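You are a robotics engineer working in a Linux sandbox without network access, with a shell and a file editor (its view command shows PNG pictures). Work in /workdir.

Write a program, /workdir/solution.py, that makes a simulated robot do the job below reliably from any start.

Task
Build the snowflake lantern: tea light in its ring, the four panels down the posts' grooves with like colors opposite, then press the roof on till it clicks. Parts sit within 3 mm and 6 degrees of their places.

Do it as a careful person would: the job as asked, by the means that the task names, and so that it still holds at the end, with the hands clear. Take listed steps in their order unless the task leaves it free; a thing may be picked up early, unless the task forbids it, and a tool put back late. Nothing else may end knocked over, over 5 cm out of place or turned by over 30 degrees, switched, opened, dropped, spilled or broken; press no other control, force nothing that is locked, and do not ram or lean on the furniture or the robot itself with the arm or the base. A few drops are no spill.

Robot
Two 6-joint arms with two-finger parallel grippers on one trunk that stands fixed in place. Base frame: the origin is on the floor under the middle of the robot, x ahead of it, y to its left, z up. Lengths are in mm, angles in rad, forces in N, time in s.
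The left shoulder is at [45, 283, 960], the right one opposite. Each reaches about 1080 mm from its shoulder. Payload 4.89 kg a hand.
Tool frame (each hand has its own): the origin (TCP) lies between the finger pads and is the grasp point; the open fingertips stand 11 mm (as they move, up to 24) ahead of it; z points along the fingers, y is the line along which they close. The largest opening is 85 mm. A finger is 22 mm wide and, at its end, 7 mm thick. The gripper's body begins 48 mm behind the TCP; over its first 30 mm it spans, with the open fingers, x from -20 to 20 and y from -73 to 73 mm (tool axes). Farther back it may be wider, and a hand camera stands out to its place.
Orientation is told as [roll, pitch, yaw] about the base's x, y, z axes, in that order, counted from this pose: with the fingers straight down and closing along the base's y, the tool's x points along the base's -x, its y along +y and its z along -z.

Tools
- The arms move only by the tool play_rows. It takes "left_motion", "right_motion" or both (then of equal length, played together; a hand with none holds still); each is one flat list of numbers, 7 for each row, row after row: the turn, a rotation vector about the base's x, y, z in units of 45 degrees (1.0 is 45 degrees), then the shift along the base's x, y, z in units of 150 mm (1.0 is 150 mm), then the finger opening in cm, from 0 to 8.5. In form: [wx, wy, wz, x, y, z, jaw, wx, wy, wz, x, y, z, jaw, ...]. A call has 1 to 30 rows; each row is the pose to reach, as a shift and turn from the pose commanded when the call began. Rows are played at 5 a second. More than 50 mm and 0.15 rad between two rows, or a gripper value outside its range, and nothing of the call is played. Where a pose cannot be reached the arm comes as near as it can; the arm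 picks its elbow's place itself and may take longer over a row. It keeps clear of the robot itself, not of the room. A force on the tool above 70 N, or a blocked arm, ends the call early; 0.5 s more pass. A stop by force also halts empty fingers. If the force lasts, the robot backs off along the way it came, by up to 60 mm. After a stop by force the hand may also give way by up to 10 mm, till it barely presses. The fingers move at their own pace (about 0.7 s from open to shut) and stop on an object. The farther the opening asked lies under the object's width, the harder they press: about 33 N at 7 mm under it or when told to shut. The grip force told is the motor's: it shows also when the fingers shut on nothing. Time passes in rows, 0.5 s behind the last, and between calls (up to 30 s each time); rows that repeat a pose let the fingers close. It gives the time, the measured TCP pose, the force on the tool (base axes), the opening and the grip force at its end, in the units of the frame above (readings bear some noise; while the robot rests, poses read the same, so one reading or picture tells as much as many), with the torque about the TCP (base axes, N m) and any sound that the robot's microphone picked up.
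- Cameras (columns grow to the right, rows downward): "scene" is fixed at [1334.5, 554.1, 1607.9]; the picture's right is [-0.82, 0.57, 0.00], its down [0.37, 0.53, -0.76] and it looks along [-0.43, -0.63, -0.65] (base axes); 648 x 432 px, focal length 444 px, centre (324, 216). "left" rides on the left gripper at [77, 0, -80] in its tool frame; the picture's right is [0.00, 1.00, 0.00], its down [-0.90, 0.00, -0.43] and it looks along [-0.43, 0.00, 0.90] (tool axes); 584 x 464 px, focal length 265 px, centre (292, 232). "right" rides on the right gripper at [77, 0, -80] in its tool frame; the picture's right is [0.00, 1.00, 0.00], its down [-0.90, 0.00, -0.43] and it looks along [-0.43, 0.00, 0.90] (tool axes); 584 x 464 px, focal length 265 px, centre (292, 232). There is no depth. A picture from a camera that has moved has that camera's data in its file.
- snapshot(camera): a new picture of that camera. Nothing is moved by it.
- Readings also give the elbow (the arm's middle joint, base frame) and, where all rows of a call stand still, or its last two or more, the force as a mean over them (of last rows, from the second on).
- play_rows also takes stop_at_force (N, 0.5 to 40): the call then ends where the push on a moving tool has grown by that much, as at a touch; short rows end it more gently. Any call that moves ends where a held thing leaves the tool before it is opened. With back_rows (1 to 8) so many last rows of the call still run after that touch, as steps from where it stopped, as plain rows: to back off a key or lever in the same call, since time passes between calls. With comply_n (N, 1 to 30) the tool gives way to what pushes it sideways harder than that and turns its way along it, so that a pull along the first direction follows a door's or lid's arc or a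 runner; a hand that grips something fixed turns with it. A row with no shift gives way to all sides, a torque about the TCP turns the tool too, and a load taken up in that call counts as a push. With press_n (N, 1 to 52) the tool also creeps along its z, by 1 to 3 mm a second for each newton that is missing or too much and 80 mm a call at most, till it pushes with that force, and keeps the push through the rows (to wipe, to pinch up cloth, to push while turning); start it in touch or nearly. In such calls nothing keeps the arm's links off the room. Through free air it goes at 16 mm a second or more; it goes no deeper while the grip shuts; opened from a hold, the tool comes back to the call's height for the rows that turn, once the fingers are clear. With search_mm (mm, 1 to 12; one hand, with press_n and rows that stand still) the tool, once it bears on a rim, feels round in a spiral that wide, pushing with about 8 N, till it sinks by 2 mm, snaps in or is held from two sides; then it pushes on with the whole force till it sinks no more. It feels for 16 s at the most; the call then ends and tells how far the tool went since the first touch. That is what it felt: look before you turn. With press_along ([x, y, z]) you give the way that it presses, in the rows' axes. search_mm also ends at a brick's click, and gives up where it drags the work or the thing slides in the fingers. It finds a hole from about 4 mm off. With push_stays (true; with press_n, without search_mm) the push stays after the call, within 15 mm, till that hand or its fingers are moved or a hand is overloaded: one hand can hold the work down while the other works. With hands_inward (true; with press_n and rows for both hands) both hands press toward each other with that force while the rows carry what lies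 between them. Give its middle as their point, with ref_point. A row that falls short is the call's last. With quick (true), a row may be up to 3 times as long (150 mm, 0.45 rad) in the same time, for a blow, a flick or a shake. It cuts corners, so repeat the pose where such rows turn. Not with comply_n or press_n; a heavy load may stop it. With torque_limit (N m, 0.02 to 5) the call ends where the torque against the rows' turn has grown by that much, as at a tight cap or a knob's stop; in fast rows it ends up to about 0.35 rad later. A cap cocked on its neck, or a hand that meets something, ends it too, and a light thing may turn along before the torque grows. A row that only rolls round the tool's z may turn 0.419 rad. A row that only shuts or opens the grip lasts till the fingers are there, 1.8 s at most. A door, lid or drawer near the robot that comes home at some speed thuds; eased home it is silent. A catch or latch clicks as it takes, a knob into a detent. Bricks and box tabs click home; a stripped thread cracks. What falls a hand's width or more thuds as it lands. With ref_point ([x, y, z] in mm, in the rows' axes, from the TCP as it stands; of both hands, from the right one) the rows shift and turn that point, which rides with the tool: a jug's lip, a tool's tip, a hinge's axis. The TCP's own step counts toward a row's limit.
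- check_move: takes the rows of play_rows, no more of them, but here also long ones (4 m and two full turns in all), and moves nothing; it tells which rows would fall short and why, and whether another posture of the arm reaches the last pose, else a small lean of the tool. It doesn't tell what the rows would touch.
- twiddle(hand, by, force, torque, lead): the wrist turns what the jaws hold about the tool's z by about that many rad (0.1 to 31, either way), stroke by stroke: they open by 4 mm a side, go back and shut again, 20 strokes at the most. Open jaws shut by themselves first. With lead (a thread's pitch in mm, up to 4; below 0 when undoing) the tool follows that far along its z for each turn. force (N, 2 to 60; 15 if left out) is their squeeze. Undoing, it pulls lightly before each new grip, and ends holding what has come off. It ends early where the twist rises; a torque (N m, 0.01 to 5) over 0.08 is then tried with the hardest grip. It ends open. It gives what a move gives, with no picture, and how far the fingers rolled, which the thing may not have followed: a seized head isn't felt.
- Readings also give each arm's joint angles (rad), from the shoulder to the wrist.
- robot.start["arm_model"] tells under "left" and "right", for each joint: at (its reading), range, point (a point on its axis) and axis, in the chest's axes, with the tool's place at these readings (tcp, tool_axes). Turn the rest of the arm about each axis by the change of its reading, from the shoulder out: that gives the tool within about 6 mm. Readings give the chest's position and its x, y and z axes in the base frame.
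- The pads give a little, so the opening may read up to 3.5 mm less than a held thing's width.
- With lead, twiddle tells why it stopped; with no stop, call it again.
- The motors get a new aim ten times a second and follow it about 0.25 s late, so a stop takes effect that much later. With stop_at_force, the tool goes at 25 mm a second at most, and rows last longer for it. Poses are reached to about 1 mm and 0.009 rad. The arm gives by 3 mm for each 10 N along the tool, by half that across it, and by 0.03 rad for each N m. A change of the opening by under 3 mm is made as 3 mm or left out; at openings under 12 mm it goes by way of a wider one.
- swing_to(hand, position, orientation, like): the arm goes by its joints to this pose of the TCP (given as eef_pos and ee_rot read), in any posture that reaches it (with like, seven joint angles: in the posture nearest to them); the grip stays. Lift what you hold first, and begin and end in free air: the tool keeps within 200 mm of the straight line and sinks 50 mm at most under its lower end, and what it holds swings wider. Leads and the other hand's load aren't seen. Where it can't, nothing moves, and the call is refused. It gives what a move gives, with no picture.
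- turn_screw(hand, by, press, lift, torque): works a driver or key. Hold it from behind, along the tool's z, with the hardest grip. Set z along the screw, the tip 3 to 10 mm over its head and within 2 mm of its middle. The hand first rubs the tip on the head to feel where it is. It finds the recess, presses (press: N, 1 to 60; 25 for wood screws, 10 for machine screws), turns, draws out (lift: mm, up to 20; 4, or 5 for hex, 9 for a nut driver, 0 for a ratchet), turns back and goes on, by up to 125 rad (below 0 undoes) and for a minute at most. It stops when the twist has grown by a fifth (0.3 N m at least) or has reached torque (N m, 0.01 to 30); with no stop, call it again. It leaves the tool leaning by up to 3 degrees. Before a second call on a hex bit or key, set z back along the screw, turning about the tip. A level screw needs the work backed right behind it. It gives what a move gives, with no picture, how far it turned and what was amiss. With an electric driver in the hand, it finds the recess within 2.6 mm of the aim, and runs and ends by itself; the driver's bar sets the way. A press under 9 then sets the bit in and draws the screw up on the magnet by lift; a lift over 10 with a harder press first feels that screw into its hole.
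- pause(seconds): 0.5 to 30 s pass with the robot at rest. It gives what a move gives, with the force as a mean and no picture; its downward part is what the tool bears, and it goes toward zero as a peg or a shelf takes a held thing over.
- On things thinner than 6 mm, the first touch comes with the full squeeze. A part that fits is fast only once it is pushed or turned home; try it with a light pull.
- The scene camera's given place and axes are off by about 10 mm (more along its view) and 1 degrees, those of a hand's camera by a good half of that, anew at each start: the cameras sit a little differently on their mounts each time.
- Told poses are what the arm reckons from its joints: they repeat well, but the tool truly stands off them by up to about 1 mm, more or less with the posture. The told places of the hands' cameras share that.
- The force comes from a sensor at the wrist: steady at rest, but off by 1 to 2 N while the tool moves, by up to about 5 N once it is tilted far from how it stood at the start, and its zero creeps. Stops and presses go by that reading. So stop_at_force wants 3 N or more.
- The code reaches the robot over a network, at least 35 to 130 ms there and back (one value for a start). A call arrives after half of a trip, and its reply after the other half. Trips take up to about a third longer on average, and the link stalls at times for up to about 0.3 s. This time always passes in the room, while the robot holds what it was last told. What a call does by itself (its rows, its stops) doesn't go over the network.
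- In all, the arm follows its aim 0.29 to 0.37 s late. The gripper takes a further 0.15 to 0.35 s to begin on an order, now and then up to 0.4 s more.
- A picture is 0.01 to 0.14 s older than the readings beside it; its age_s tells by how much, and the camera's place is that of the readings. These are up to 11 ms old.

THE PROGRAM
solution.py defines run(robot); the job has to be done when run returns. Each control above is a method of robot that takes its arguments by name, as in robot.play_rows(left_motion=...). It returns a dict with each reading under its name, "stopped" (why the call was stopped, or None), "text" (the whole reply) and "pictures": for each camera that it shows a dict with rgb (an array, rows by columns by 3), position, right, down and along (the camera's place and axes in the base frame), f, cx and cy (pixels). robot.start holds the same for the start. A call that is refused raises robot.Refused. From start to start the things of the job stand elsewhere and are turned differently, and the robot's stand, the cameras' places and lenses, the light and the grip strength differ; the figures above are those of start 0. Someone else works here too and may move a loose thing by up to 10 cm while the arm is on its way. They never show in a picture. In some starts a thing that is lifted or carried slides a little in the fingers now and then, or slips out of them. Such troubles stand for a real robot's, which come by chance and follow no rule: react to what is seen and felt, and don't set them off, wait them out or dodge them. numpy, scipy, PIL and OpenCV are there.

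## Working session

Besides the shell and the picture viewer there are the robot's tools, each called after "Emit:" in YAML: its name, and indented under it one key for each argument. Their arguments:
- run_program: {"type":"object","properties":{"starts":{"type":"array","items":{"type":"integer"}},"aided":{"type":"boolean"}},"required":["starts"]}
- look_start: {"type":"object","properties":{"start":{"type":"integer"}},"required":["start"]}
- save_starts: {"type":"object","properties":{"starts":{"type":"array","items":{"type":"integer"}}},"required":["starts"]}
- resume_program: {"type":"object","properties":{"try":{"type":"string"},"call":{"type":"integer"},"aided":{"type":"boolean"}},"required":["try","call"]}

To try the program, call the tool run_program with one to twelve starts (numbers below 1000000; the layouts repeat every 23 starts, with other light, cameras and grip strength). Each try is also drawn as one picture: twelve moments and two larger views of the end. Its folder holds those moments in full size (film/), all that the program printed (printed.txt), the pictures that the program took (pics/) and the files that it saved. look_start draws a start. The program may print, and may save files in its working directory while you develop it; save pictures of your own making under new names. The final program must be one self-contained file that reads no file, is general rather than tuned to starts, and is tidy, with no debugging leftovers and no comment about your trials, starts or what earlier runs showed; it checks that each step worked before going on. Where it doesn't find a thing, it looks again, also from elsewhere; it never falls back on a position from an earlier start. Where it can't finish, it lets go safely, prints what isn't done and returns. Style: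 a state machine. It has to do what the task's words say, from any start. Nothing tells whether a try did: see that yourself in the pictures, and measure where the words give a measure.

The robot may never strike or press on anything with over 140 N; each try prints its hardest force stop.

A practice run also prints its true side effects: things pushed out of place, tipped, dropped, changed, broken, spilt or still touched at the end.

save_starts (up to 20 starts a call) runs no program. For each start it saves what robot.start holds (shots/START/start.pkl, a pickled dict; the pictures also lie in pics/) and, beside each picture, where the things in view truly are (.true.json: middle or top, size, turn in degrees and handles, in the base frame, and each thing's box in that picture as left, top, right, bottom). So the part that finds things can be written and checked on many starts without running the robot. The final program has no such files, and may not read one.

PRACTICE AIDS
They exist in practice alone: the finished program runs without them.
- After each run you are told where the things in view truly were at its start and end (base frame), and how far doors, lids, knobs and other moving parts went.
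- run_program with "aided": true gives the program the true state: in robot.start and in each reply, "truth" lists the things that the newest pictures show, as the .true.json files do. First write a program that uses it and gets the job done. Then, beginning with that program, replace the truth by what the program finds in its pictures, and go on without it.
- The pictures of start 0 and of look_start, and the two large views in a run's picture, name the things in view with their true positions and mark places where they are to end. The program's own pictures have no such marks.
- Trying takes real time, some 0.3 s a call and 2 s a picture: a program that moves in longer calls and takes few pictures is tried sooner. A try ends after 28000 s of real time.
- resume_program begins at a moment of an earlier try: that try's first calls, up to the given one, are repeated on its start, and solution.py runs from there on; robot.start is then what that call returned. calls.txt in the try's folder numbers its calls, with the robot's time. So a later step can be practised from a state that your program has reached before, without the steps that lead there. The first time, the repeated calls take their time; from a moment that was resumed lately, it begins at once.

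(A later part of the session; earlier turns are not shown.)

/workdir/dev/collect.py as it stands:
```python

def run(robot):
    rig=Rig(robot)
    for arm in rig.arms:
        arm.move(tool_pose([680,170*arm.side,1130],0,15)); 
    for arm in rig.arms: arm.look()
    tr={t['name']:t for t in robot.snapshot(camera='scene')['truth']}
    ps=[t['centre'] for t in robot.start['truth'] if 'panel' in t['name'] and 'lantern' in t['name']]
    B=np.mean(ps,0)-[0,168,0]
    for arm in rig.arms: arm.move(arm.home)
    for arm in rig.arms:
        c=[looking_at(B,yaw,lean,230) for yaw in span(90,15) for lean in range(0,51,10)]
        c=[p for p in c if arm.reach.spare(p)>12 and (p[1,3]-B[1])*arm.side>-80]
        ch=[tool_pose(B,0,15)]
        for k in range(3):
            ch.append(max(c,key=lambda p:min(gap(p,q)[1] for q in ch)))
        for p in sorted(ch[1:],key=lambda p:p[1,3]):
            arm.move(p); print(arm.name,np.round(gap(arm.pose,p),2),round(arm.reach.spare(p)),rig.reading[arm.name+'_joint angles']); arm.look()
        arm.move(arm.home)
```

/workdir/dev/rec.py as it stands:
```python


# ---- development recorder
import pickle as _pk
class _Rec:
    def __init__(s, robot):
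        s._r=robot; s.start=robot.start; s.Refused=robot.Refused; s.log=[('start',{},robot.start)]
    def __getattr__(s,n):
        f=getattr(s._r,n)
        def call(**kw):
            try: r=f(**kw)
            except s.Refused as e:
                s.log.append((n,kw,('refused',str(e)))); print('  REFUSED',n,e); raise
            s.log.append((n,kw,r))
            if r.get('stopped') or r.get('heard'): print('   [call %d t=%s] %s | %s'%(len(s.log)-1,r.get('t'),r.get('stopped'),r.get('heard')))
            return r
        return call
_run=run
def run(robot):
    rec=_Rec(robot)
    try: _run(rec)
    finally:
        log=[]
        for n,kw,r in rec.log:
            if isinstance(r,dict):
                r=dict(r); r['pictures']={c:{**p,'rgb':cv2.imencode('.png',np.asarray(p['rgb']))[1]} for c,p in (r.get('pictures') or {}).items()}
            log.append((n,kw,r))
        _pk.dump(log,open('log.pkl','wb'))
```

Emit:
run_program:
  starts: [0,1,2,3,4,5,6,7,8,9,10,11]
  aided: true

```text
start 0: the program ran to its end; ended at 35 s after 21 calls; force stops 0; side effects: none; picture: runs/007_start0/film.png
truly, at the start (base frame, mm): battery tea light middle [728.0, -29.0, 822.0], turned 88.0 degrees; red lantern panel middle [794.0, 222.0, 856.0], turned -90.0 degrees; green lantern panel middle [882.0, 222.0, 856.0], turned -90.0 degrees; red lantern panel middle [882.0, 114.0, 856.0], turned -90.0 degrees; green lantern panel middle [794.0, 114.0, 856.0], turned -90.0 degrees; lantern roof middle [938.0, -254.0, 836.0], turned -39.0 degrees; lantern base middle [838.0, 0.0, 862.0], turned -90.0 degrees
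truly, at the end (base frame, mm): battery tea light middle [728.0, -29.0, 822.0], turned 88.0 degrees; red lantern panel middle [794.0, 222.0, 856.0], turned -90.0 degrees; green lantern panel middle [882.0, 222.0, 856.0], turned -90.0 degrees; red lantern panel middle [882.0, 114.0, 856.0], turned -90.0 degrees; green lantern panel middle [794.0, 114.0, 856.0], turned -90.0 degrees; lantern roof middle [938.0, -254.0, 836.0], turned -39.0 degrees
left [0.85 0.25] 64 [0.656, 0.986, 0.0, 0.798, 1.932, 2.435, 1.377]
left [0.39 0.31] 29 [0.312, 0.97, 0.0, 0.529, 1.625, 1.452, -0.733]
left [0.6  0.32] 118 [0.01, 0.812, 0.0, 1.093, 1.923, 0.698, -1.548]
right [1.38 0.28] 118 [0.01, 0.813, 0.0, 1.087, 1.909, 0.702, -1.559]
right [1.3  0.33] 29 [0.311, 0.963, 0.0, 0.539, 1.637, 1.45, -0.731]
right [0.68 0.42] 64 [0.656, 0.99, 0.0, 0.789, 1.925, 2.431, 1.379]

start 1: the program ran to its end; ended at 36 s after 21 calls; force stops 0; side effects: none; picture: runs/007_start1/film.png
truly, at the start (base frame, mm): battery tea light middle [726.0, -185.0, 822.0], turned -132.0 degrees; red lantern panel middle [794.0, 172.0, 856.0], turned -90.0 degrees; green lantern panel middle [882.0, 172.0, 856.0], turned -90.0 degrees; red lantern panel middle [882.0, 64.0, 856.0], turned -90.0 degrees; green lantern panel middle [794.0, 64.0, 856.0], turned -90.0 degrees; lantern roof middle [878.0, -308.0, 837.0], turned -6.0 degrees
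truly, at the end (base frame, mm): battery tea light middle [726.0, -185.0, 822.0], turned -132.0 degrees; red lantern panel middle [794.0, 172.0, 856.0], turned -90.0 degrees; green lantern panel middle [882.0, 172.0, 856.0], turned -90.0 degrees; red lantern panel middle [882.0, 64.0, 856.0], turned -90.0 degrees; green lantern panel middle [794.0, 64.0, 856.0], turned -90.0 degrees; lantern roof middle [878.0, -308.0, 837.0], turned -6.0 degrees
left [0.86 0.25] 27 [0.702, 1.122, 0.0, 0.52, 1.742, 2.435, 1.44]
left [1.19 0.22] 143 [0.307, 0.7, 0.0, 1.201, 2.377, 1.335, -0.421]
left [0.38 0.38] 109 [0.073, 0.845, 0.0, 1.054, 1.995, 0.703, -1.445]
right [0.73 0.18] 123 [-0.054, 0.787, 0.0, 1.112, 1.834, 0.703, -1.655]
right [0.58 0.28] 26 [0.255, 0.965, 0.0, 0.503, 1.464, 1.567, 1.826]
right [0.86 0.16] 100 [0.606, 0.892, 0.0, 0.998, 2.1, 2.426, 1.295]

start 2: the program ran to its end; ended at 37 s after 21 calls; force stops 0; side effects: none; picture: runs/007_start2/film.png
truly, at the start (base frame, mm): battery tea light middle [724.0, 10.0, 822.0], turned -49.0 degrees; red lantern panel middle [794.0, 172.0, 856.0], turned -90.0 degrees; green lantern panel middle [882.0, 172.0, 856.0], turned -90.0 degrees; red lantern panel middle [882.0, 64.0, 856.0], turned -90.0 degrees; green lantern panel middle [794.0, 64.0, 856.0], turned -90.0 degrees; lantern roof middle [885.0, -291.0, 837.0], turned 81.0 degrees; lantern base middle [838.0, -50.0, 862.0], turned -90.0 degrees
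truly, at the end (base frame, mm): battery tea light middle [724.0, 10.0, 822.0], turned -49.0 degrees; red lantern panel middle [794.0, 172.0, 856.0], turned -90.0 degrees; green lantern panel middle [882.0, 172.0, 856.0], turned -90.0 degrees; red lantern panel middle [882.0, 64.0, 856.0], turned -90.0 degrees; green lantern panel middle [794.0, 64.0, 856.0], turned -90.0 degrees; lantern roof middle [885.0, -291.0, 837.0], turned 81.0 degrees
left [0.83 0.43] 27 [0.702, 1.127, 0.0, 0.508, 1.728, 2.436, 1.452]
left [1.11 0.45] 143 [0.307, 0.7, 0.0, 1.197, 2.37, 1.335, -0.429]
left [0.81 0.32] 109 [0.073, 0.846, 0.0, 1.051, 1.99, 0.7, -1.452]
right [1.4  0.39] 123 [-0.056, 0.784, 0.0, 1.117, 1.84, 0.703, -1.649]
right [0.44 0.59] 25 [0.258, 0.963, 0.0, 0.506, 1.473, 1.578, 1.826]
right [1.72 0.34] 99 [0.607, 0.892, 0.0, 0.997, 2.093, 2.426, 1.299]

start 3: the program ran to its end; ended at 41 s after 21 calls; force stops 0; side effects: none; picture: runs/007_start3/film.png
truly, at the start (base frame, mm): battery tea light middle [892.0, -139.0, 824.0], turned 74.0 degrees; red lantern panel middle [744.0, 172.0, 856.0], turned -90.0 degrees; green lantern panel middle [832.0, 172.0, 856.0], turned -90.0 degrees; red lantern panel middle [832.0, 64.0, 856.0], turned -90.0 degrees; green lantern panel middle [744.0, 64.0, 856.0], turned -90.0 degrees; lantern roof middle [843.0, -265.0, 837.0], turned -81.0 degrees; lantern base middle [788.0, -50.0, 862.0], turned -90.0 degrees
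truly, at the end (base frame, mm): battery tea light middle [892.0, -139.0, 824.0], turned 74.0 degrees; red lantern panel middle [744.0, 172.0, 856.0], turned -90.0 degrees; green lantern panel middle [832.0, 172.0, 856.0], turned -90.0 degrees; red lantern panel middle [832.0, 64.0, 856.0], turned -90.0 degrees; green lantern panel middle [744.0, 64.0, 856.0], turned -90.0 degrees; lantern roof middle [843.0, -265.0, 837.0], turned -81.0 degrees
left [0.92 0.74] 58 [0.742, 1.004, 0.0, 0.737, 1.773, 2.443, 1.52]
left [1.11 0.43] 24 [0.389, 0.972, 0.0, 0.49, 1.47, 1.573, 1.957]
left [1.29 0.35] 157 [0.077, 0.728, 0.0, 1.265, 2.091, 0.705, -1.452]
right [1.28 0.36] 172 [-0.058, 0.67, 0.0, 1.318, 1.911, 0.703, -1.665]
right [0.6  0.37] 68 [0.272, 0.794, 0.0, 0.815, 1.604, 1.574, 1.845]
right [0.35 0.18] 35 [0.328, 0.922, 0.0, 0.585, 1.504, 1.571, -0.717]

start 4: the program ran to its end; ended at 39 s after 21 calls; force stops 0; side effects: none; picture: runs/007_start4/film.png
truly, at the start (base frame, mm): battery tea light middle [930.0, -194.0, 826.0], turned -50.0 degrees; red lantern panel middle [794.0, 72.0, 856.0], turned -90.0 degrees; green lantern panel middle [882.0, 72.0, 856.0], turned -90.0 degrees; red lantern panel middle [882.0, -36.0, 856.0], turned -90.0 degrees; green lantern panel middle [794.0, -36.0, 856.0], turned -90.0 degrees; lantern roof middle [802.0, -386.0, 837.0], turned -132.0 degrees; lantern base middle [838.0, -150.0, 862.0], turned -90.0 degrees; lantern project board middle [838.0, -150.0, 812.0], turned -90.0 degrees
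truly, at the end (base frame, mm): battery tea light middle [930.0, -194.0, 826.0], turned -50.0 degrees; red lantern panel middle [794.0, 72.0, 856.0], turned -90.0 degrees; green lantern panel middle [882.0, 72.0, 856.0], turned -90.0 degrees; red lantern panel middle [882.0, -36.0, 856.0], turned -90.0 degrees; green lantern panel middle [794.0, -36.0, 856.0], turned -90.0 degrees; lantern roof middle [802.0, -386.0, 837.0], turned -132.0 degrees
left [1.1  0.47] 21 [0.771, 1.18, 0.0, 0.457, 1.944, 2.396, 1.168]
left [0.69 0.42] 92 [0.429, 0.84, 0.0, 0.958, 2.293, 1.389, -0.316]
left [0.28 0.35] 81 [0.195, 0.946, 0.0, 0.901, 2.084, 0.717, -1.265]
right [0.72 0.33] 123 [-0.183, 0.771, 0.0, 1.1, 1.648, 0.721, -1.861]
right [0.46 0.12] 59 [0.136, 0.826, 0.0, 0.761, 1.585, 1.569, 1.707]
right [0.68 0.22] 31 [0.195, 0.937, 0.0, 0.557, 1.494, 1.571, -0.853]

start 5: the program ran to its end; ended at 34 s after 21 calls; force stops 0; side effects: none; picture: runs/007_start5/film.png
truly, at the start (base frame, mm): battery tea light middle [727.0, -14.0, 822.0], turned 158.0 degrees; red lantern panel middle [794.0, 222.0, 856.0], turned -90.0 degrees; green lantern panel middle [882.0, 222.0, 856.0], turned -90.0 degrees; red lantern panel middle [882.0, 114.0, 856.0], turned -90.0 degrees; green lantern panel middle [794.0, 114.0, 856.0], turned -90.0 degrees; lantern roof middle [881.0, -269.0, 837.0], turned 24.0 degrees
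truly, at the end (base frame, mm): battery tea light middle [727.0, -14.0, 822.0], turned 158.0 degrees; red lantern panel middle [794.0, 222.0, 856.0], turned -90.0 degrees; green lantern panel middle [882.0, 222.0, 856.0], turned -90.0 degrees; red lantern panel middle [882.0, 114.0, 856.0], turned -90.0 degrees; green lantern panel middle [794.0, 114.0, 856.0], turned -90.0 degrees; lantern roof middle [881.0, -269.0, 837.0], turned 24.0 degrees
left [0.86 0.51] 64 [0.656, 0.986, 0.0, 0.798, 1.936, 2.429, 1.379]
left [0.95 0.46] 29 [0.311, 0.963, 0.0, 0.541, 1.639, 1.449, -0.733]
left [0.32 0.18] 118 [0.01, 0.812, 0.0, 1.093, 1.92, 0.7, -1.552]
right [0.86 0.65] 118 [0.01, 0.817, 0.0, 1.08, 1.897, 0.703, -1.559]
right [0.83 0.23] 29 [0.312, 0.965, 0.0, 0.539, 1.635, 1.454, -0.728]
right [0.41 0.44] 64 [0.658, 0.99, 0.0, 0.799, 1.943, 2.438, 1.367]

start 6: the program ran to its end; ended at 39 s after 21 calls; force stops 0; side effects: none; picture: runs/007_start6/film.png
truly, at the start (base frame, mm): battery tea light middle [702.0, -113.0, 826.0], turned -110.0 degrees; red lantern panel middle [744.0, 222.0, 856.0], turned -90.0 degrees; green lantern panel middle [832.0, 222.0, 856.0], turned -90.0 degrees; red lantern panel middle [832.0, 114.0, 856.0], turned -90.0 degrees; green lantern panel middle [744.0, 114.0, 856.0], turned -90.0 degrees; lantern roof middle [766.0, -273.0, 837.0], turned 69.0 degrees; lantern base middle [788.0, 0.0, 862.0], turned -90.0 degrees; lantern project board middle [788.0, 0.0, 812.0], turned -90.0 degrees
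truly, at the end (base frame, mm): battery tea light middle [702.0, -113.0, 826.0], turned -110.0 degrees; red lantern panel middle [744.0, 222.0, 856.0], turned -90.0 degrees; green lantern panel middle [832.0, 222.0, 856.0], turned -90.0 degrees; red lantern panel middle [832.0, 114.0, 856.0], turned -90.0 degrees; green lantern panel middle [744.0, 114.0, 856.0], turned -90.0 degrees; lantern roof middle [766.0, -273.0, 837.0], turned 69.0 degrees
left [0.91 0.25] 97 [0.693, 0.881, 0.0, 0.988, 1.979, 2.435, 1.426]
left [1.41 0.17] 47 [0.332, 0.866, 0.0, 0.686, 1.553, 1.571, 1.902]
left [0.93 0.3 ] 167 [0.01, 0.695, 0.0, 1.307, 2.021, 0.696, -1.553]
right [0.54 0.39] 167 [0.01, 0.695, 0.0, 1.299, 2.0, 0.703, -1.557]
right [0.52 0.53] 47 [0.332, 0.876, 0.0, 0.665, 1.532, 1.574, 1.902]
right [1.02 0.21] 97 [0.696, 0.883, 0.0, 0.984, 1.977, 2.438, 1.433]

start 7: the program ran to its end; ended at 35 s after 21 calls; force stops 0; side effects: none; picture: runs/007_start7/film.png
truly, at the start (base frame, mm): battery tea light middle [726.0, -168.0, 822.0], turned 151.0 degrees; red lantern panel middle [794.0, 222.0, 856.0], turned -90.0 degrees; green lantern panel middle [882.0, 222.0, 856.0], turned -90.0 degrees; red lantern panel middle [882.0, 114.0, 856.0], turned -90.0 degrees; green lantern panel middle [794.0, 114.0, 856.0], turned -90.0 degrees; lantern roof middle [928.0, -179.0, 837.0], turned 70.0 degrees; lantern base middle [838.0, 0.0, 862.0], turned -90.0 degrees
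truly, at the end (base frame, mm): battery tea light middle [726.0, -168.0, 822.0], turned 151.0 degrees; red lantern panel middle [794.0, 222.0, 856.0], turned -90.0 degrees; green lantern panel middle [882.0, 222.0, 856.0], turned -90.0 degrees; red lantern panel middle [882.0, 114.0, 856.0], turned -90.0 degrees; green lantern panel middle [794.0, 114.0, 856.0], turned -90.0 degrees; lantern roof middle [928.0, -179.0, 837.0], turned 70.0 degrees
left [0.68 0.62] 64 [0.656, 0.988, 0.0, 0.791, 1.923, 2.428, 1.384]
left [0.94 0.42] 29 [0.311, 0.962, 0.0, 0.548, 1.642, 1.452, -0.733]
left [0.58 0.34] 118 [0.01, 0.813, 0.0, 1.086, 1.911, 0.702, -1.55]
right [0.55 0.33] 118 [0.01, 0.813, 0.0, 1.087, 1.911, 0.703, -1.555]
right [0.28 0.34] 29 [0.311, 0.96, 0.0, 0.548, 1.642, 1.452, -0.73]
right [0.71 0.5 ] 64 [0.654, 0.988, 0.0, 0.794, 1.934, 2.426, 1.375]

start 8: the program ran to its end; ended at 35 s after 21 calls; force stops 0; side effects: none; picture: runs/007_start8/film.png
truly, at the start (base frame, mm): battery tea light middle [750.0, -209.0, 826.0], turned 58.0 degrees; red lantern panel middle [794.0, 172.0, 856.0], turned -90.0 degrees; green lantern panel middle [882.0, 172.0, 856.0], turned -90.0 degrees; red lantern panel middle [882.0, 64.0, 856.0], turned -90.0 degrees; green lantern panel middle [794.0, 64.0, 856.0], turned -90.0 degrees; lantern roof middle [874.0, -198.0, 837.0], turned 14.0 degrees
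truly, at the end (base frame, mm): battery tea light middle [750.0, -209.0, 826.0], turned 58.0 degrees; red lantern panel middle [794.0, 172.0, 856.0], turned -90.0 degrees; green lantern panel middle [882.0, 172.0, 856.0], turned -90.0 degrees; red lantern panel middle [882.0, 64.0, 856.0], turned -90.0 degrees; green lantern panel middle [794.0, 64.0, 856.0], turned -90.0 degrees; lantern roof middle [874.0, -198.0, 837.0], turned 14.0 degrees
left [0.54 0.65] 27 [0.7, 1.131, 0.0, 0.499, 1.719, 2.435, 1.452]
left [0.7  0.59] 142 [0.305, 0.698, 0.0, 1.204, 2.381, 1.33, -0.424]
left [1.12 0.22] 109 [0.075, 0.846, 0.0, 1.047, 1.979, 0.705, -1.456]
right [0.45 0.12] 123 [-0.054, 0.789, 0.0, 1.115, 1.836, 0.7, -1.66]
right [0.68 0.3 ] 25 [0.255, 0.967, 0.0, 0.499, 1.466, 1.571, 1.833]
right [1.58 0.28] 99 [0.607, 0.888, 0.0, 0.997, 2.087, 2.421, 1.299]

start 9: the program ran to its end; ended at 40 s after 21 calls; force stops 0; side effects: none; picture: runs/007_start9/film.png
truly, at the start (base frame, mm): battery tea light middle [732.0, -21.0, 823.0], turned -21.0 degrees; red lantern panel middle [794.0, 72.0, 856.0], turned -90.0 degrees; green lantern panel middle [882.0, 72.0, 856.0], turned -90.0 degrees; red lantern panel middle [882.0, -36.0, 856.0], turned -90.0 degrees; green lantern panel middle [794.0, -36.0, 856.0], turned -90.0 degrees; lantern roof middle [866.0, -440.0, 836.0], turned -14.0 degrees
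truly, at the end (base frame, mm): battery tea light middle [732.0, -21.0, 823.0], turned -21.0 degrees; red lantern panel middle [794.0, 72.0, 856.0], turned -90.0 degrees; green lantern panel middle [882.0, 72.0, 856.0], turned -90.0 degrees; red lantern panel middle [882.0, -36.0, 856.0], turned -90.0 degrees; green lantern panel middle [794.0, -36.0, 856.0], turned -90.0 degrees; lantern roof middle [866.0, -440.0, 836.0], turned -14.0 degrees
left [0.37 0.26] 21 [0.771, 1.176, 0.0, 0.466, 1.958, 2.396, 1.155]
left [1.37 0.08] 92 [0.429, 0.838, 0.0, 0.956, 2.292, 1.395, -0.311]
left [0.73 0.11] 80 [0.197, 0.948, 0.0, 0.897, 2.072, 0.719, -1.269]
right [0.42 0.13] 123 [-0.185, 0.768, 0.0, 1.112, 1.665, 0.716, -1.854]
right [0.51 0.16] 59 [0.138, 0.826, 0.0, 0.757, 1.583, 1.573, 1.709]
right [0.6  0.13] 31 [0.197, 0.941, 0.0, 0.548, 1.485, 1.573, -0.852]

start 10: the program ran to its end; ended at 42 s after 21 calls; force stops 0; side effects: none; picture: runs/007_start10/film.png
truly, at the start (base frame, mm): battery tea light middle [680.0, 47.0, 823.0], turned 176.0 degrees; red lantern panel middle [744.0, 172.0, 856.0], turned -90.0 degrees; green lantern panel middle [832.0, 172.0, 856.0], turned -90.0 degrees; red lantern panel middle [832.0, 64.0, 856.0], turned -90.0 degrees; green lantern panel middle [744.0, 64.0, 856.0], turned -90.0 degrees; lantern roof middle [733.0, -267.0, 837.0], turned -102.0 degrees; lantern base middle [788.0, -50.0, 862.0], turned -90.0 degrees; lantern project board middle [788.0, -50.0, 812.0], turned -90.0 degrees; large acrylic block middle [955.0, 225.0, 806.0], turned -82.0 degrees; white background card middle [970.0, 350.0, 800.0], turned -94.0 degrees
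truly, at the end (base frame, mm): battery tea light middle [680.0, 47.0, 823.0], turned 176.0 degrees; red lantern panel middle [744.0, 172.0, 856.0], turned -90.0 degrees; green lantern panel middle [832.0, 172.0, 856.0], turned -90.0 degrees; red lantern panel middle [832.0, 64.0, 856.0], turned -90.0 degrees; green lantern panel middle [744.0, 64.0, 856.0], turned -90.0 degrees; lantern roof middle [733.0, -267.0, 837.0], turned -102.0 degrees
left [1.12 0.18] 58 [0.742, 0.997, 0.0, 0.757, 1.803, 2.443, 1.503]
left [1.36 0.34] 24 [0.389, 0.977, 0.0, 0.476, 1.456, 1.571, 1.963]
left [0.76 0.29] 157 [0.079, 0.731, 0.0, 1.262, 2.087, 0.707, -1.452]
right [0.81 0.44] 172 [-0.058, 0.67, 0.0, 1.316, 1.908, 0.703, -1.672]
right [0.95 0.27] 68 [0.271, 0.792, 0.0, 0.817, 1.606, 1.571, 1.843]
right [0.57 0.23] 35 [0.326, 0.92, 0.0, 0.588, 1.508, 1.567, -0.721]

start 11: the program ran to its end; ended at 39 s after 21 calls; force stops 0; side effects: none; picture: runs/007_start11/film.png
truly, at the start (base frame, mm): battery tea light middle [926.0, 109.0, 826.0], turned 70.0 degrees; red lantern panel middle [794.0, 272.0, 856.0], turned -90.0 degrees; green lantern panel middle [882.0, 272.0, 856.0], turned -90.0 degrees; red lantern panel middle [882.0, 164.0, 856.0], turned -90.0 degrees; green lantern panel middle [794.0, 164.0, 856.0], turned -90.0 degrees; lantern roof middle [866.0, -100.0, 837.0], turned 93.0 degrees
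truly, at the end (base frame, mm): battery tea light middle [926.0, 109.0, 826.0], turned 70.0 degrees; red lantern panel middle [794.0, 272.0, 856.0], turned -90.0 degrees; green lantern panel middle [882.0, 272.0, 856.0], turned -90.0 degrees; red lantern panel middle [882.0, 164.0, 856.0], turned -90.0 degrees; green lantern panel middle [794.0, 164.0, 856.0], turned -90.0 degrees; lantern roof middle [866.0, -100.0, 837.0], turned 93.0 degrees
left [1.11 0.28] 99 [0.609, 0.892, 0.0, 0.997, 2.093, 2.429, 1.304]
left [1.33 0.12] 25 [0.257, 0.974, 0.0, 0.483, 1.456, 1.571, 1.827]
left [0.75 0.2 ] 123 [-0.056, 0.791, 0.0, 1.108, 1.826, 0.698, -1.663]
right [0.67 0.33] 109 [0.073, 0.846, 0.0, 1.045, 1.976, 0.705, -1.456]
right [1.65 0.26] 142 [0.305, 0.698, 0.0, 1.199, 2.372, 1.335, -0.424]
right [1.23 0.31] 27 [0.703, 1.131, 0.0, 0.506, 1.728, 2.442, 1.45]
```

```bash
cd /workdir; sed -i 's/ print(arm.name.*joint angles.\]);//' dev/collect.py; cat src/a_geometry.py src/b_fit.py src/d_arm.py dev/collect.py dev/rec.py > solution.py; tail -n 16 dev/collect.py | grep arm.move
```

```text
        arm.move(tool_pose([680,170*arm.side,1130],0,15)); 
    for arm in rig.arms: arm.move(arm.home)
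            arm.move(p); arm.look()
        arm.move(arm.home)
```

Emit:
run_program:
  starts: [12,13,14,16,17,18,21,22]
  aided: true

```text
start 12: the program ran to its end; ended at 38 s after 21 calls; force stops 0; side effects: none; picture: runs/008_start12/film.png
truly, at the start (base frame, mm): battery tea light middle [861.0, -210.0, 826.0], turned -49.0 degrees; red lantern panel middle [744.0, 122.0, 856.0], turned -90.0 degrees; green lantern panel middle [832.0, 122.0, 856.0], turned -90.0 degrees; red lantern panel middle [832.0, 14.0, 856.0], turned -90.0 degrees; green lantern panel middle [744.0, 14.0, 856.0], turned -90.0 degrees; lantern roof middle [776.0, -393.0, 836.0], turned 135.0 degrees; lantern base middle [788.0, -100.0, 862.0], turned -90.0 degrees; lantern project board middle [788.0, -100.0, 812.0], turned -90.0 degrees
truly, at the end (base frame, mm): battery tea light middle [861.0, -210.0, 826.0], turned -49.0 degrees; red lantern panel middle [744.0, 122.0, 856.0], turned -90.0 degrees; green lantern panel middle [832.0, 122.0, 856.0], turned -90.0 degrees; red lantern panel middle [832.0, 14.0, 856.0], turned -90.0 degrees; green lantern panel middle [744.0, 14.0, 856.0], turned -90.0 degrees; lantern roof middle [776.0, -393.0, 836.0], turned 135.0 degrees

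start 13: the program ran to its end; ended at 43 s after 21 calls; force stops 0; side effects: none; picture: runs/008_start13/film.png
truly, at the start (base frame, mm): battery tea light middle [913.0, -275.0, 826.0], turned 21.0 degrees; red lantern panel middle [794.0, 122.0, 856.0], turned -90.0 degrees; green lantern panel middle [882.0, 122.0, 856.0], turned -90.0 degrees; red lantern panel middle [882.0, 14.0, 856.0], turned -90.0 degrees; green lantern panel middle [794.0, 14.0, 856.0], turned -90.0 degrees; lantern roof middle [805.0, -387.0, 837.0], turned -88.0 degrees
truly, at the end (base frame, mm): battery tea light middle [913.0, -275.0, 826.0], turned 21.0 degrees; red lantern panel middle [794.0, 122.0, 856.0], turned -90.0 degrees; green lantern panel middle [882.0, 122.0, 856.0], turned -90.0 degrees; red lantern panel middle [882.0, 14.0, 856.0], turned -90.0 degrees; green lantern panel middle [794.0, 14.0, 856.0], turned -90.0 degrees; lantern roof middle [805.0, -387.0, 837.0], turned -88.0 degrees

start 14: the program ran to its end; ended at 39 s after 21 calls; force stops 0; side effects: none; picture: runs/008_start14/film.png
truly, at the start (base frame, mm): battery tea light middle [731.0, -257.0, 823.0], turned 92.0 degrees; red lantern panel middle [794.0, 72.0, 856.0], turned -90.0 degrees; green lantern panel middle [882.0, 72.0, 856.0], turned -90.0 degrees; red lantern panel middle [882.0, -36.0, 856.0], turned -90.0 degrees; green lantern panel middle [794.0, -36.0, 856.0], turned -90.0 degrees; lantern roof middle [917.0, -349.0, 837.0], turned 48.0 degrees
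truly, at the end (base frame, mm): battery tea light middle [731.0, -257.0, 823.0], turned 92.0 degrees; red lantern panel middle [794.0, 72.0, 856.0], turned -90.0 degrees; green lantern panel middle [882.0, 72.0, 856.0], turned -90.0 degrees; red lantern panel middle [882.0, -36.0, 856.0], turned -90.0 degrees; green lantern panel middle [794.0, -36.0, 856.0], turned -90.0 degrees; lantern roof middle [917.0, -349.0, 837.0], turned 48.0 degrees

start 16: the program ran to its end; ended at 46 s after 21 calls; force stops 0; side effects: none; picture: runs/008_start16/film.png
truly, at the start (base frame, mm): battery tea light middle [830.0, 113.0, 826.0], turned 131.0 degrees; red lantern panel middle [694.0, 272.0, 856.0], turned -90.0 degrees; green lantern panel middle [782.0, 272.0, 856.0], turned -90.0 degrees; red lantern panel middle [782.0, 164.0, 856.0], turned -90.0 degrees; green lantern panel middle [694.0, 164.0, 856.0], turned -90.0 degrees; lantern roof middle [830.0, -127.0, 837.0], turned 24.0 degrees; lantern base middle [738.0, 50.0, 862.0], turned -90.0 degrees; lantern project board middle [738.0, 50.0, 812.0], turned -90.0 degrees; large acrylic block middle [905.0, 325.0, 806.0], turned -82.0 degrees; white background card middle [920.0, 450.0, 800.0], turned -94.0 degrees; art brush middle [865.0, 670.0, 805.0], turned -88.0 degrees
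truly, at the end (base frame, mm): battery tea light middle [830.0, 113.0, 826.0], turned 131.0 degrees; red lantern panel middle [694.0, 272.0, 856.0], turned -90.0 degrees; green lantern panel middle [782.0, 272.0, 856.0], turned -90.0 degrees; red lantern panel middle [782.0, 164.0, 856.0], turned -90.0 degrees; green lantern panel middle [694.0, 164.0, 856.0], turned -90.0 degrees; lantern roof middle [830.0, -127.0, 837.0], turned 24.0 degrees

start 17: the program ran to its end; ended at 35 s after 21 calls; force stops 0; side effects: none; picture: runs/008_start17/film.png
truly, at the start (base frame, mm): battery tea light middle [800.0, -253.0, 826.0], turned 81.0 degrees; red lantern panel middle [694.0, 72.0, 856.0], turned -90.0 degrees; green lantern panel middle [782.0, 72.0, 856.0], turned -90.0 degrees; red lantern panel middle [782.0, -36.0, 856.0], turned -90.0 degrees; green lantern panel middle [694.0, -36.0, 856.0], turned -90.0 degrees; lantern roof middle [679.0, -328.0, 837.0], turned 37.0 degrees; lantern base middle [738.0, -150.0, 862.0], turned -90.0 degrees; lantern project board middle [738.0, -150.0, 812.0], turned -90.0 degrees
truly, at the end (base frame, mm): battery tea light middle [800.0, -253.0, 826.0], turned 81.0 degrees; red lantern panel middle [694.0, 72.0, 856.0], turned -90.0 degrees; green lantern panel middle [782.0, 72.0, 856.0], turned -90.0 degrees; red lantern panel middle [782.0, -36.0, 856.0], turned -90.0 degrees; green lantern panel middle [694.0, -36.0, 856.0], turned -90.0 degrees; lantern roof middle [679.0, -328.0, 837.0], turned 37.0 degrees; lantern base middle [738.0, -150.0, 862.0], turned -90.0 degrees

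start 18: the program ran to its end; ended at 39 s after 21 calls; force stops 0; side effects: none; picture: runs/008_start18/film.png
truly, at the start (base frame, mm): battery tea light middle [837.0, 30.0, 826.0], turned 116.0 degrees; red lantern panel middle [794.0, 122.0, 856.0], turned -90.0 degrees; green lantern panel middle [882.0, 122.0, 856.0], turned -90.0 degrees; red lantern panel middle [882.0, 14.0, 856.0], turned -90.0 degrees; green lantern panel middle [794.0, 14.0, 856.0], turned -90.0 degrees; lantern roof middle [893.0, -329.0, 837.0], turned 148.0 degrees; lantern base middle [838.0, -100.0, 862.0], turned -90.0 degrees; lantern project board middle [838.0, -100.0, 812.0], turned -90.0 degrees
truly, at the end (base frame, mm): battery tea light middle [837.0, 30.0, 826.0], turned 116.0 degrees; red lantern panel middle [794.0, 122.0, 856.0], turned -90.0 degrees; green lantern panel middle [882.0, 122.0, 856.0], turned -90.0 degrees; red lantern panel middle [882.0, 14.0, 856.0], turned -90.0 degrees; green lantern panel middle [794.0, 14.0, 856.0], turned -90.0 degrees; lantern roof middle [893.0, -329.0, 837.0], turned 148.0 degrees

start 21: the program ran to its end; ended at 42 s after 21 calls; force stops 0; side effects: none; picture: runs/008_start21/film.png
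truly, at the start (base frame, mm): battery tea light middle [845.0, -194.0, 826.0], turned -17.0 degrees; red lantern panel middle [794.0, 122.0, 856.0], turned -90.0 degrees; green lantern panel middle [882.0, 122.0, 856.0], turned -90.0 degrees; red lantern panel middle [882.0, 14.0, 856.0], turned -90.0 degrees; green lantern panel middle [794.0, 14.0, 856.0], turned -90.0 degrees; lantern roof middle [825.0, -337.0, 837.0], turned 78.0 degrees; lantern base middle [838.0, -100.0, 862.0], turned -90.0 degrees
truly, at the end (base frame, mm): battery tea light middle [845.0, -194.0, 826.0], turned -17.0 degrees; red lantern panel middle [794.0, 122.0, 856.0], turned -90.0 degrees; green lantern panel middle [882.0, 122.0, 856.0], turned -90.0 degrees; red lantern panel middle [882.0, 14.0, 856.0], turned -90.0 degrees; green lantern panel middle [794.0, 14.0, 856.0], turned -90.0 degrees; lantern roof middle [825.0, -337.0, 837.0], turned 78.0 degrees

start 22: the program ran to its end; ended at 40 s after 21 calls; force stops 0; side effects: none; picture: runs/008_start22/film.png
truly, at the start (base frame, mm): battery tea light middle [943.0, 186.0, 824.0], turned 158.0 degrees; red lantern panel middle [794.0, 272.0, 856.0], turned -90.0 degrees; green lantern panel middle [882.0, 272.0, 856.0], turned -90.0 degrees; red lantern panel middle [882.0, 164.0, 856.0], turned -90.0 degrees; green lantern panel middle [794.0, 164.0, 856.0], turned -90.0 degrees; lantern roof middle [869.0, -99.0, 837.0], turned 93.0 degrees; lantern base middle [838.0, 50.0, 862.0], turned -90.0 degrees
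truly, at the end (base frame, mm): battery tea light middle [943.0, 186.0, 824.0], turned 158.0 degrees; red lantern panel middle [794.0, 272.0, 856.0], turned -90.0 degrees; green lantern panel middle [882.0, 272.0, 856.0], turned -90.0 degrees; red lantern panel middle [882.0, 164.0, 856.0], turned -90.0 degrees; green lantern panel middle [794.0, 164.0, 856.0], turned -90.0 degrees; lantern roof middle [869.0, -99.0, 837.0], turned 93.0 degrees
```

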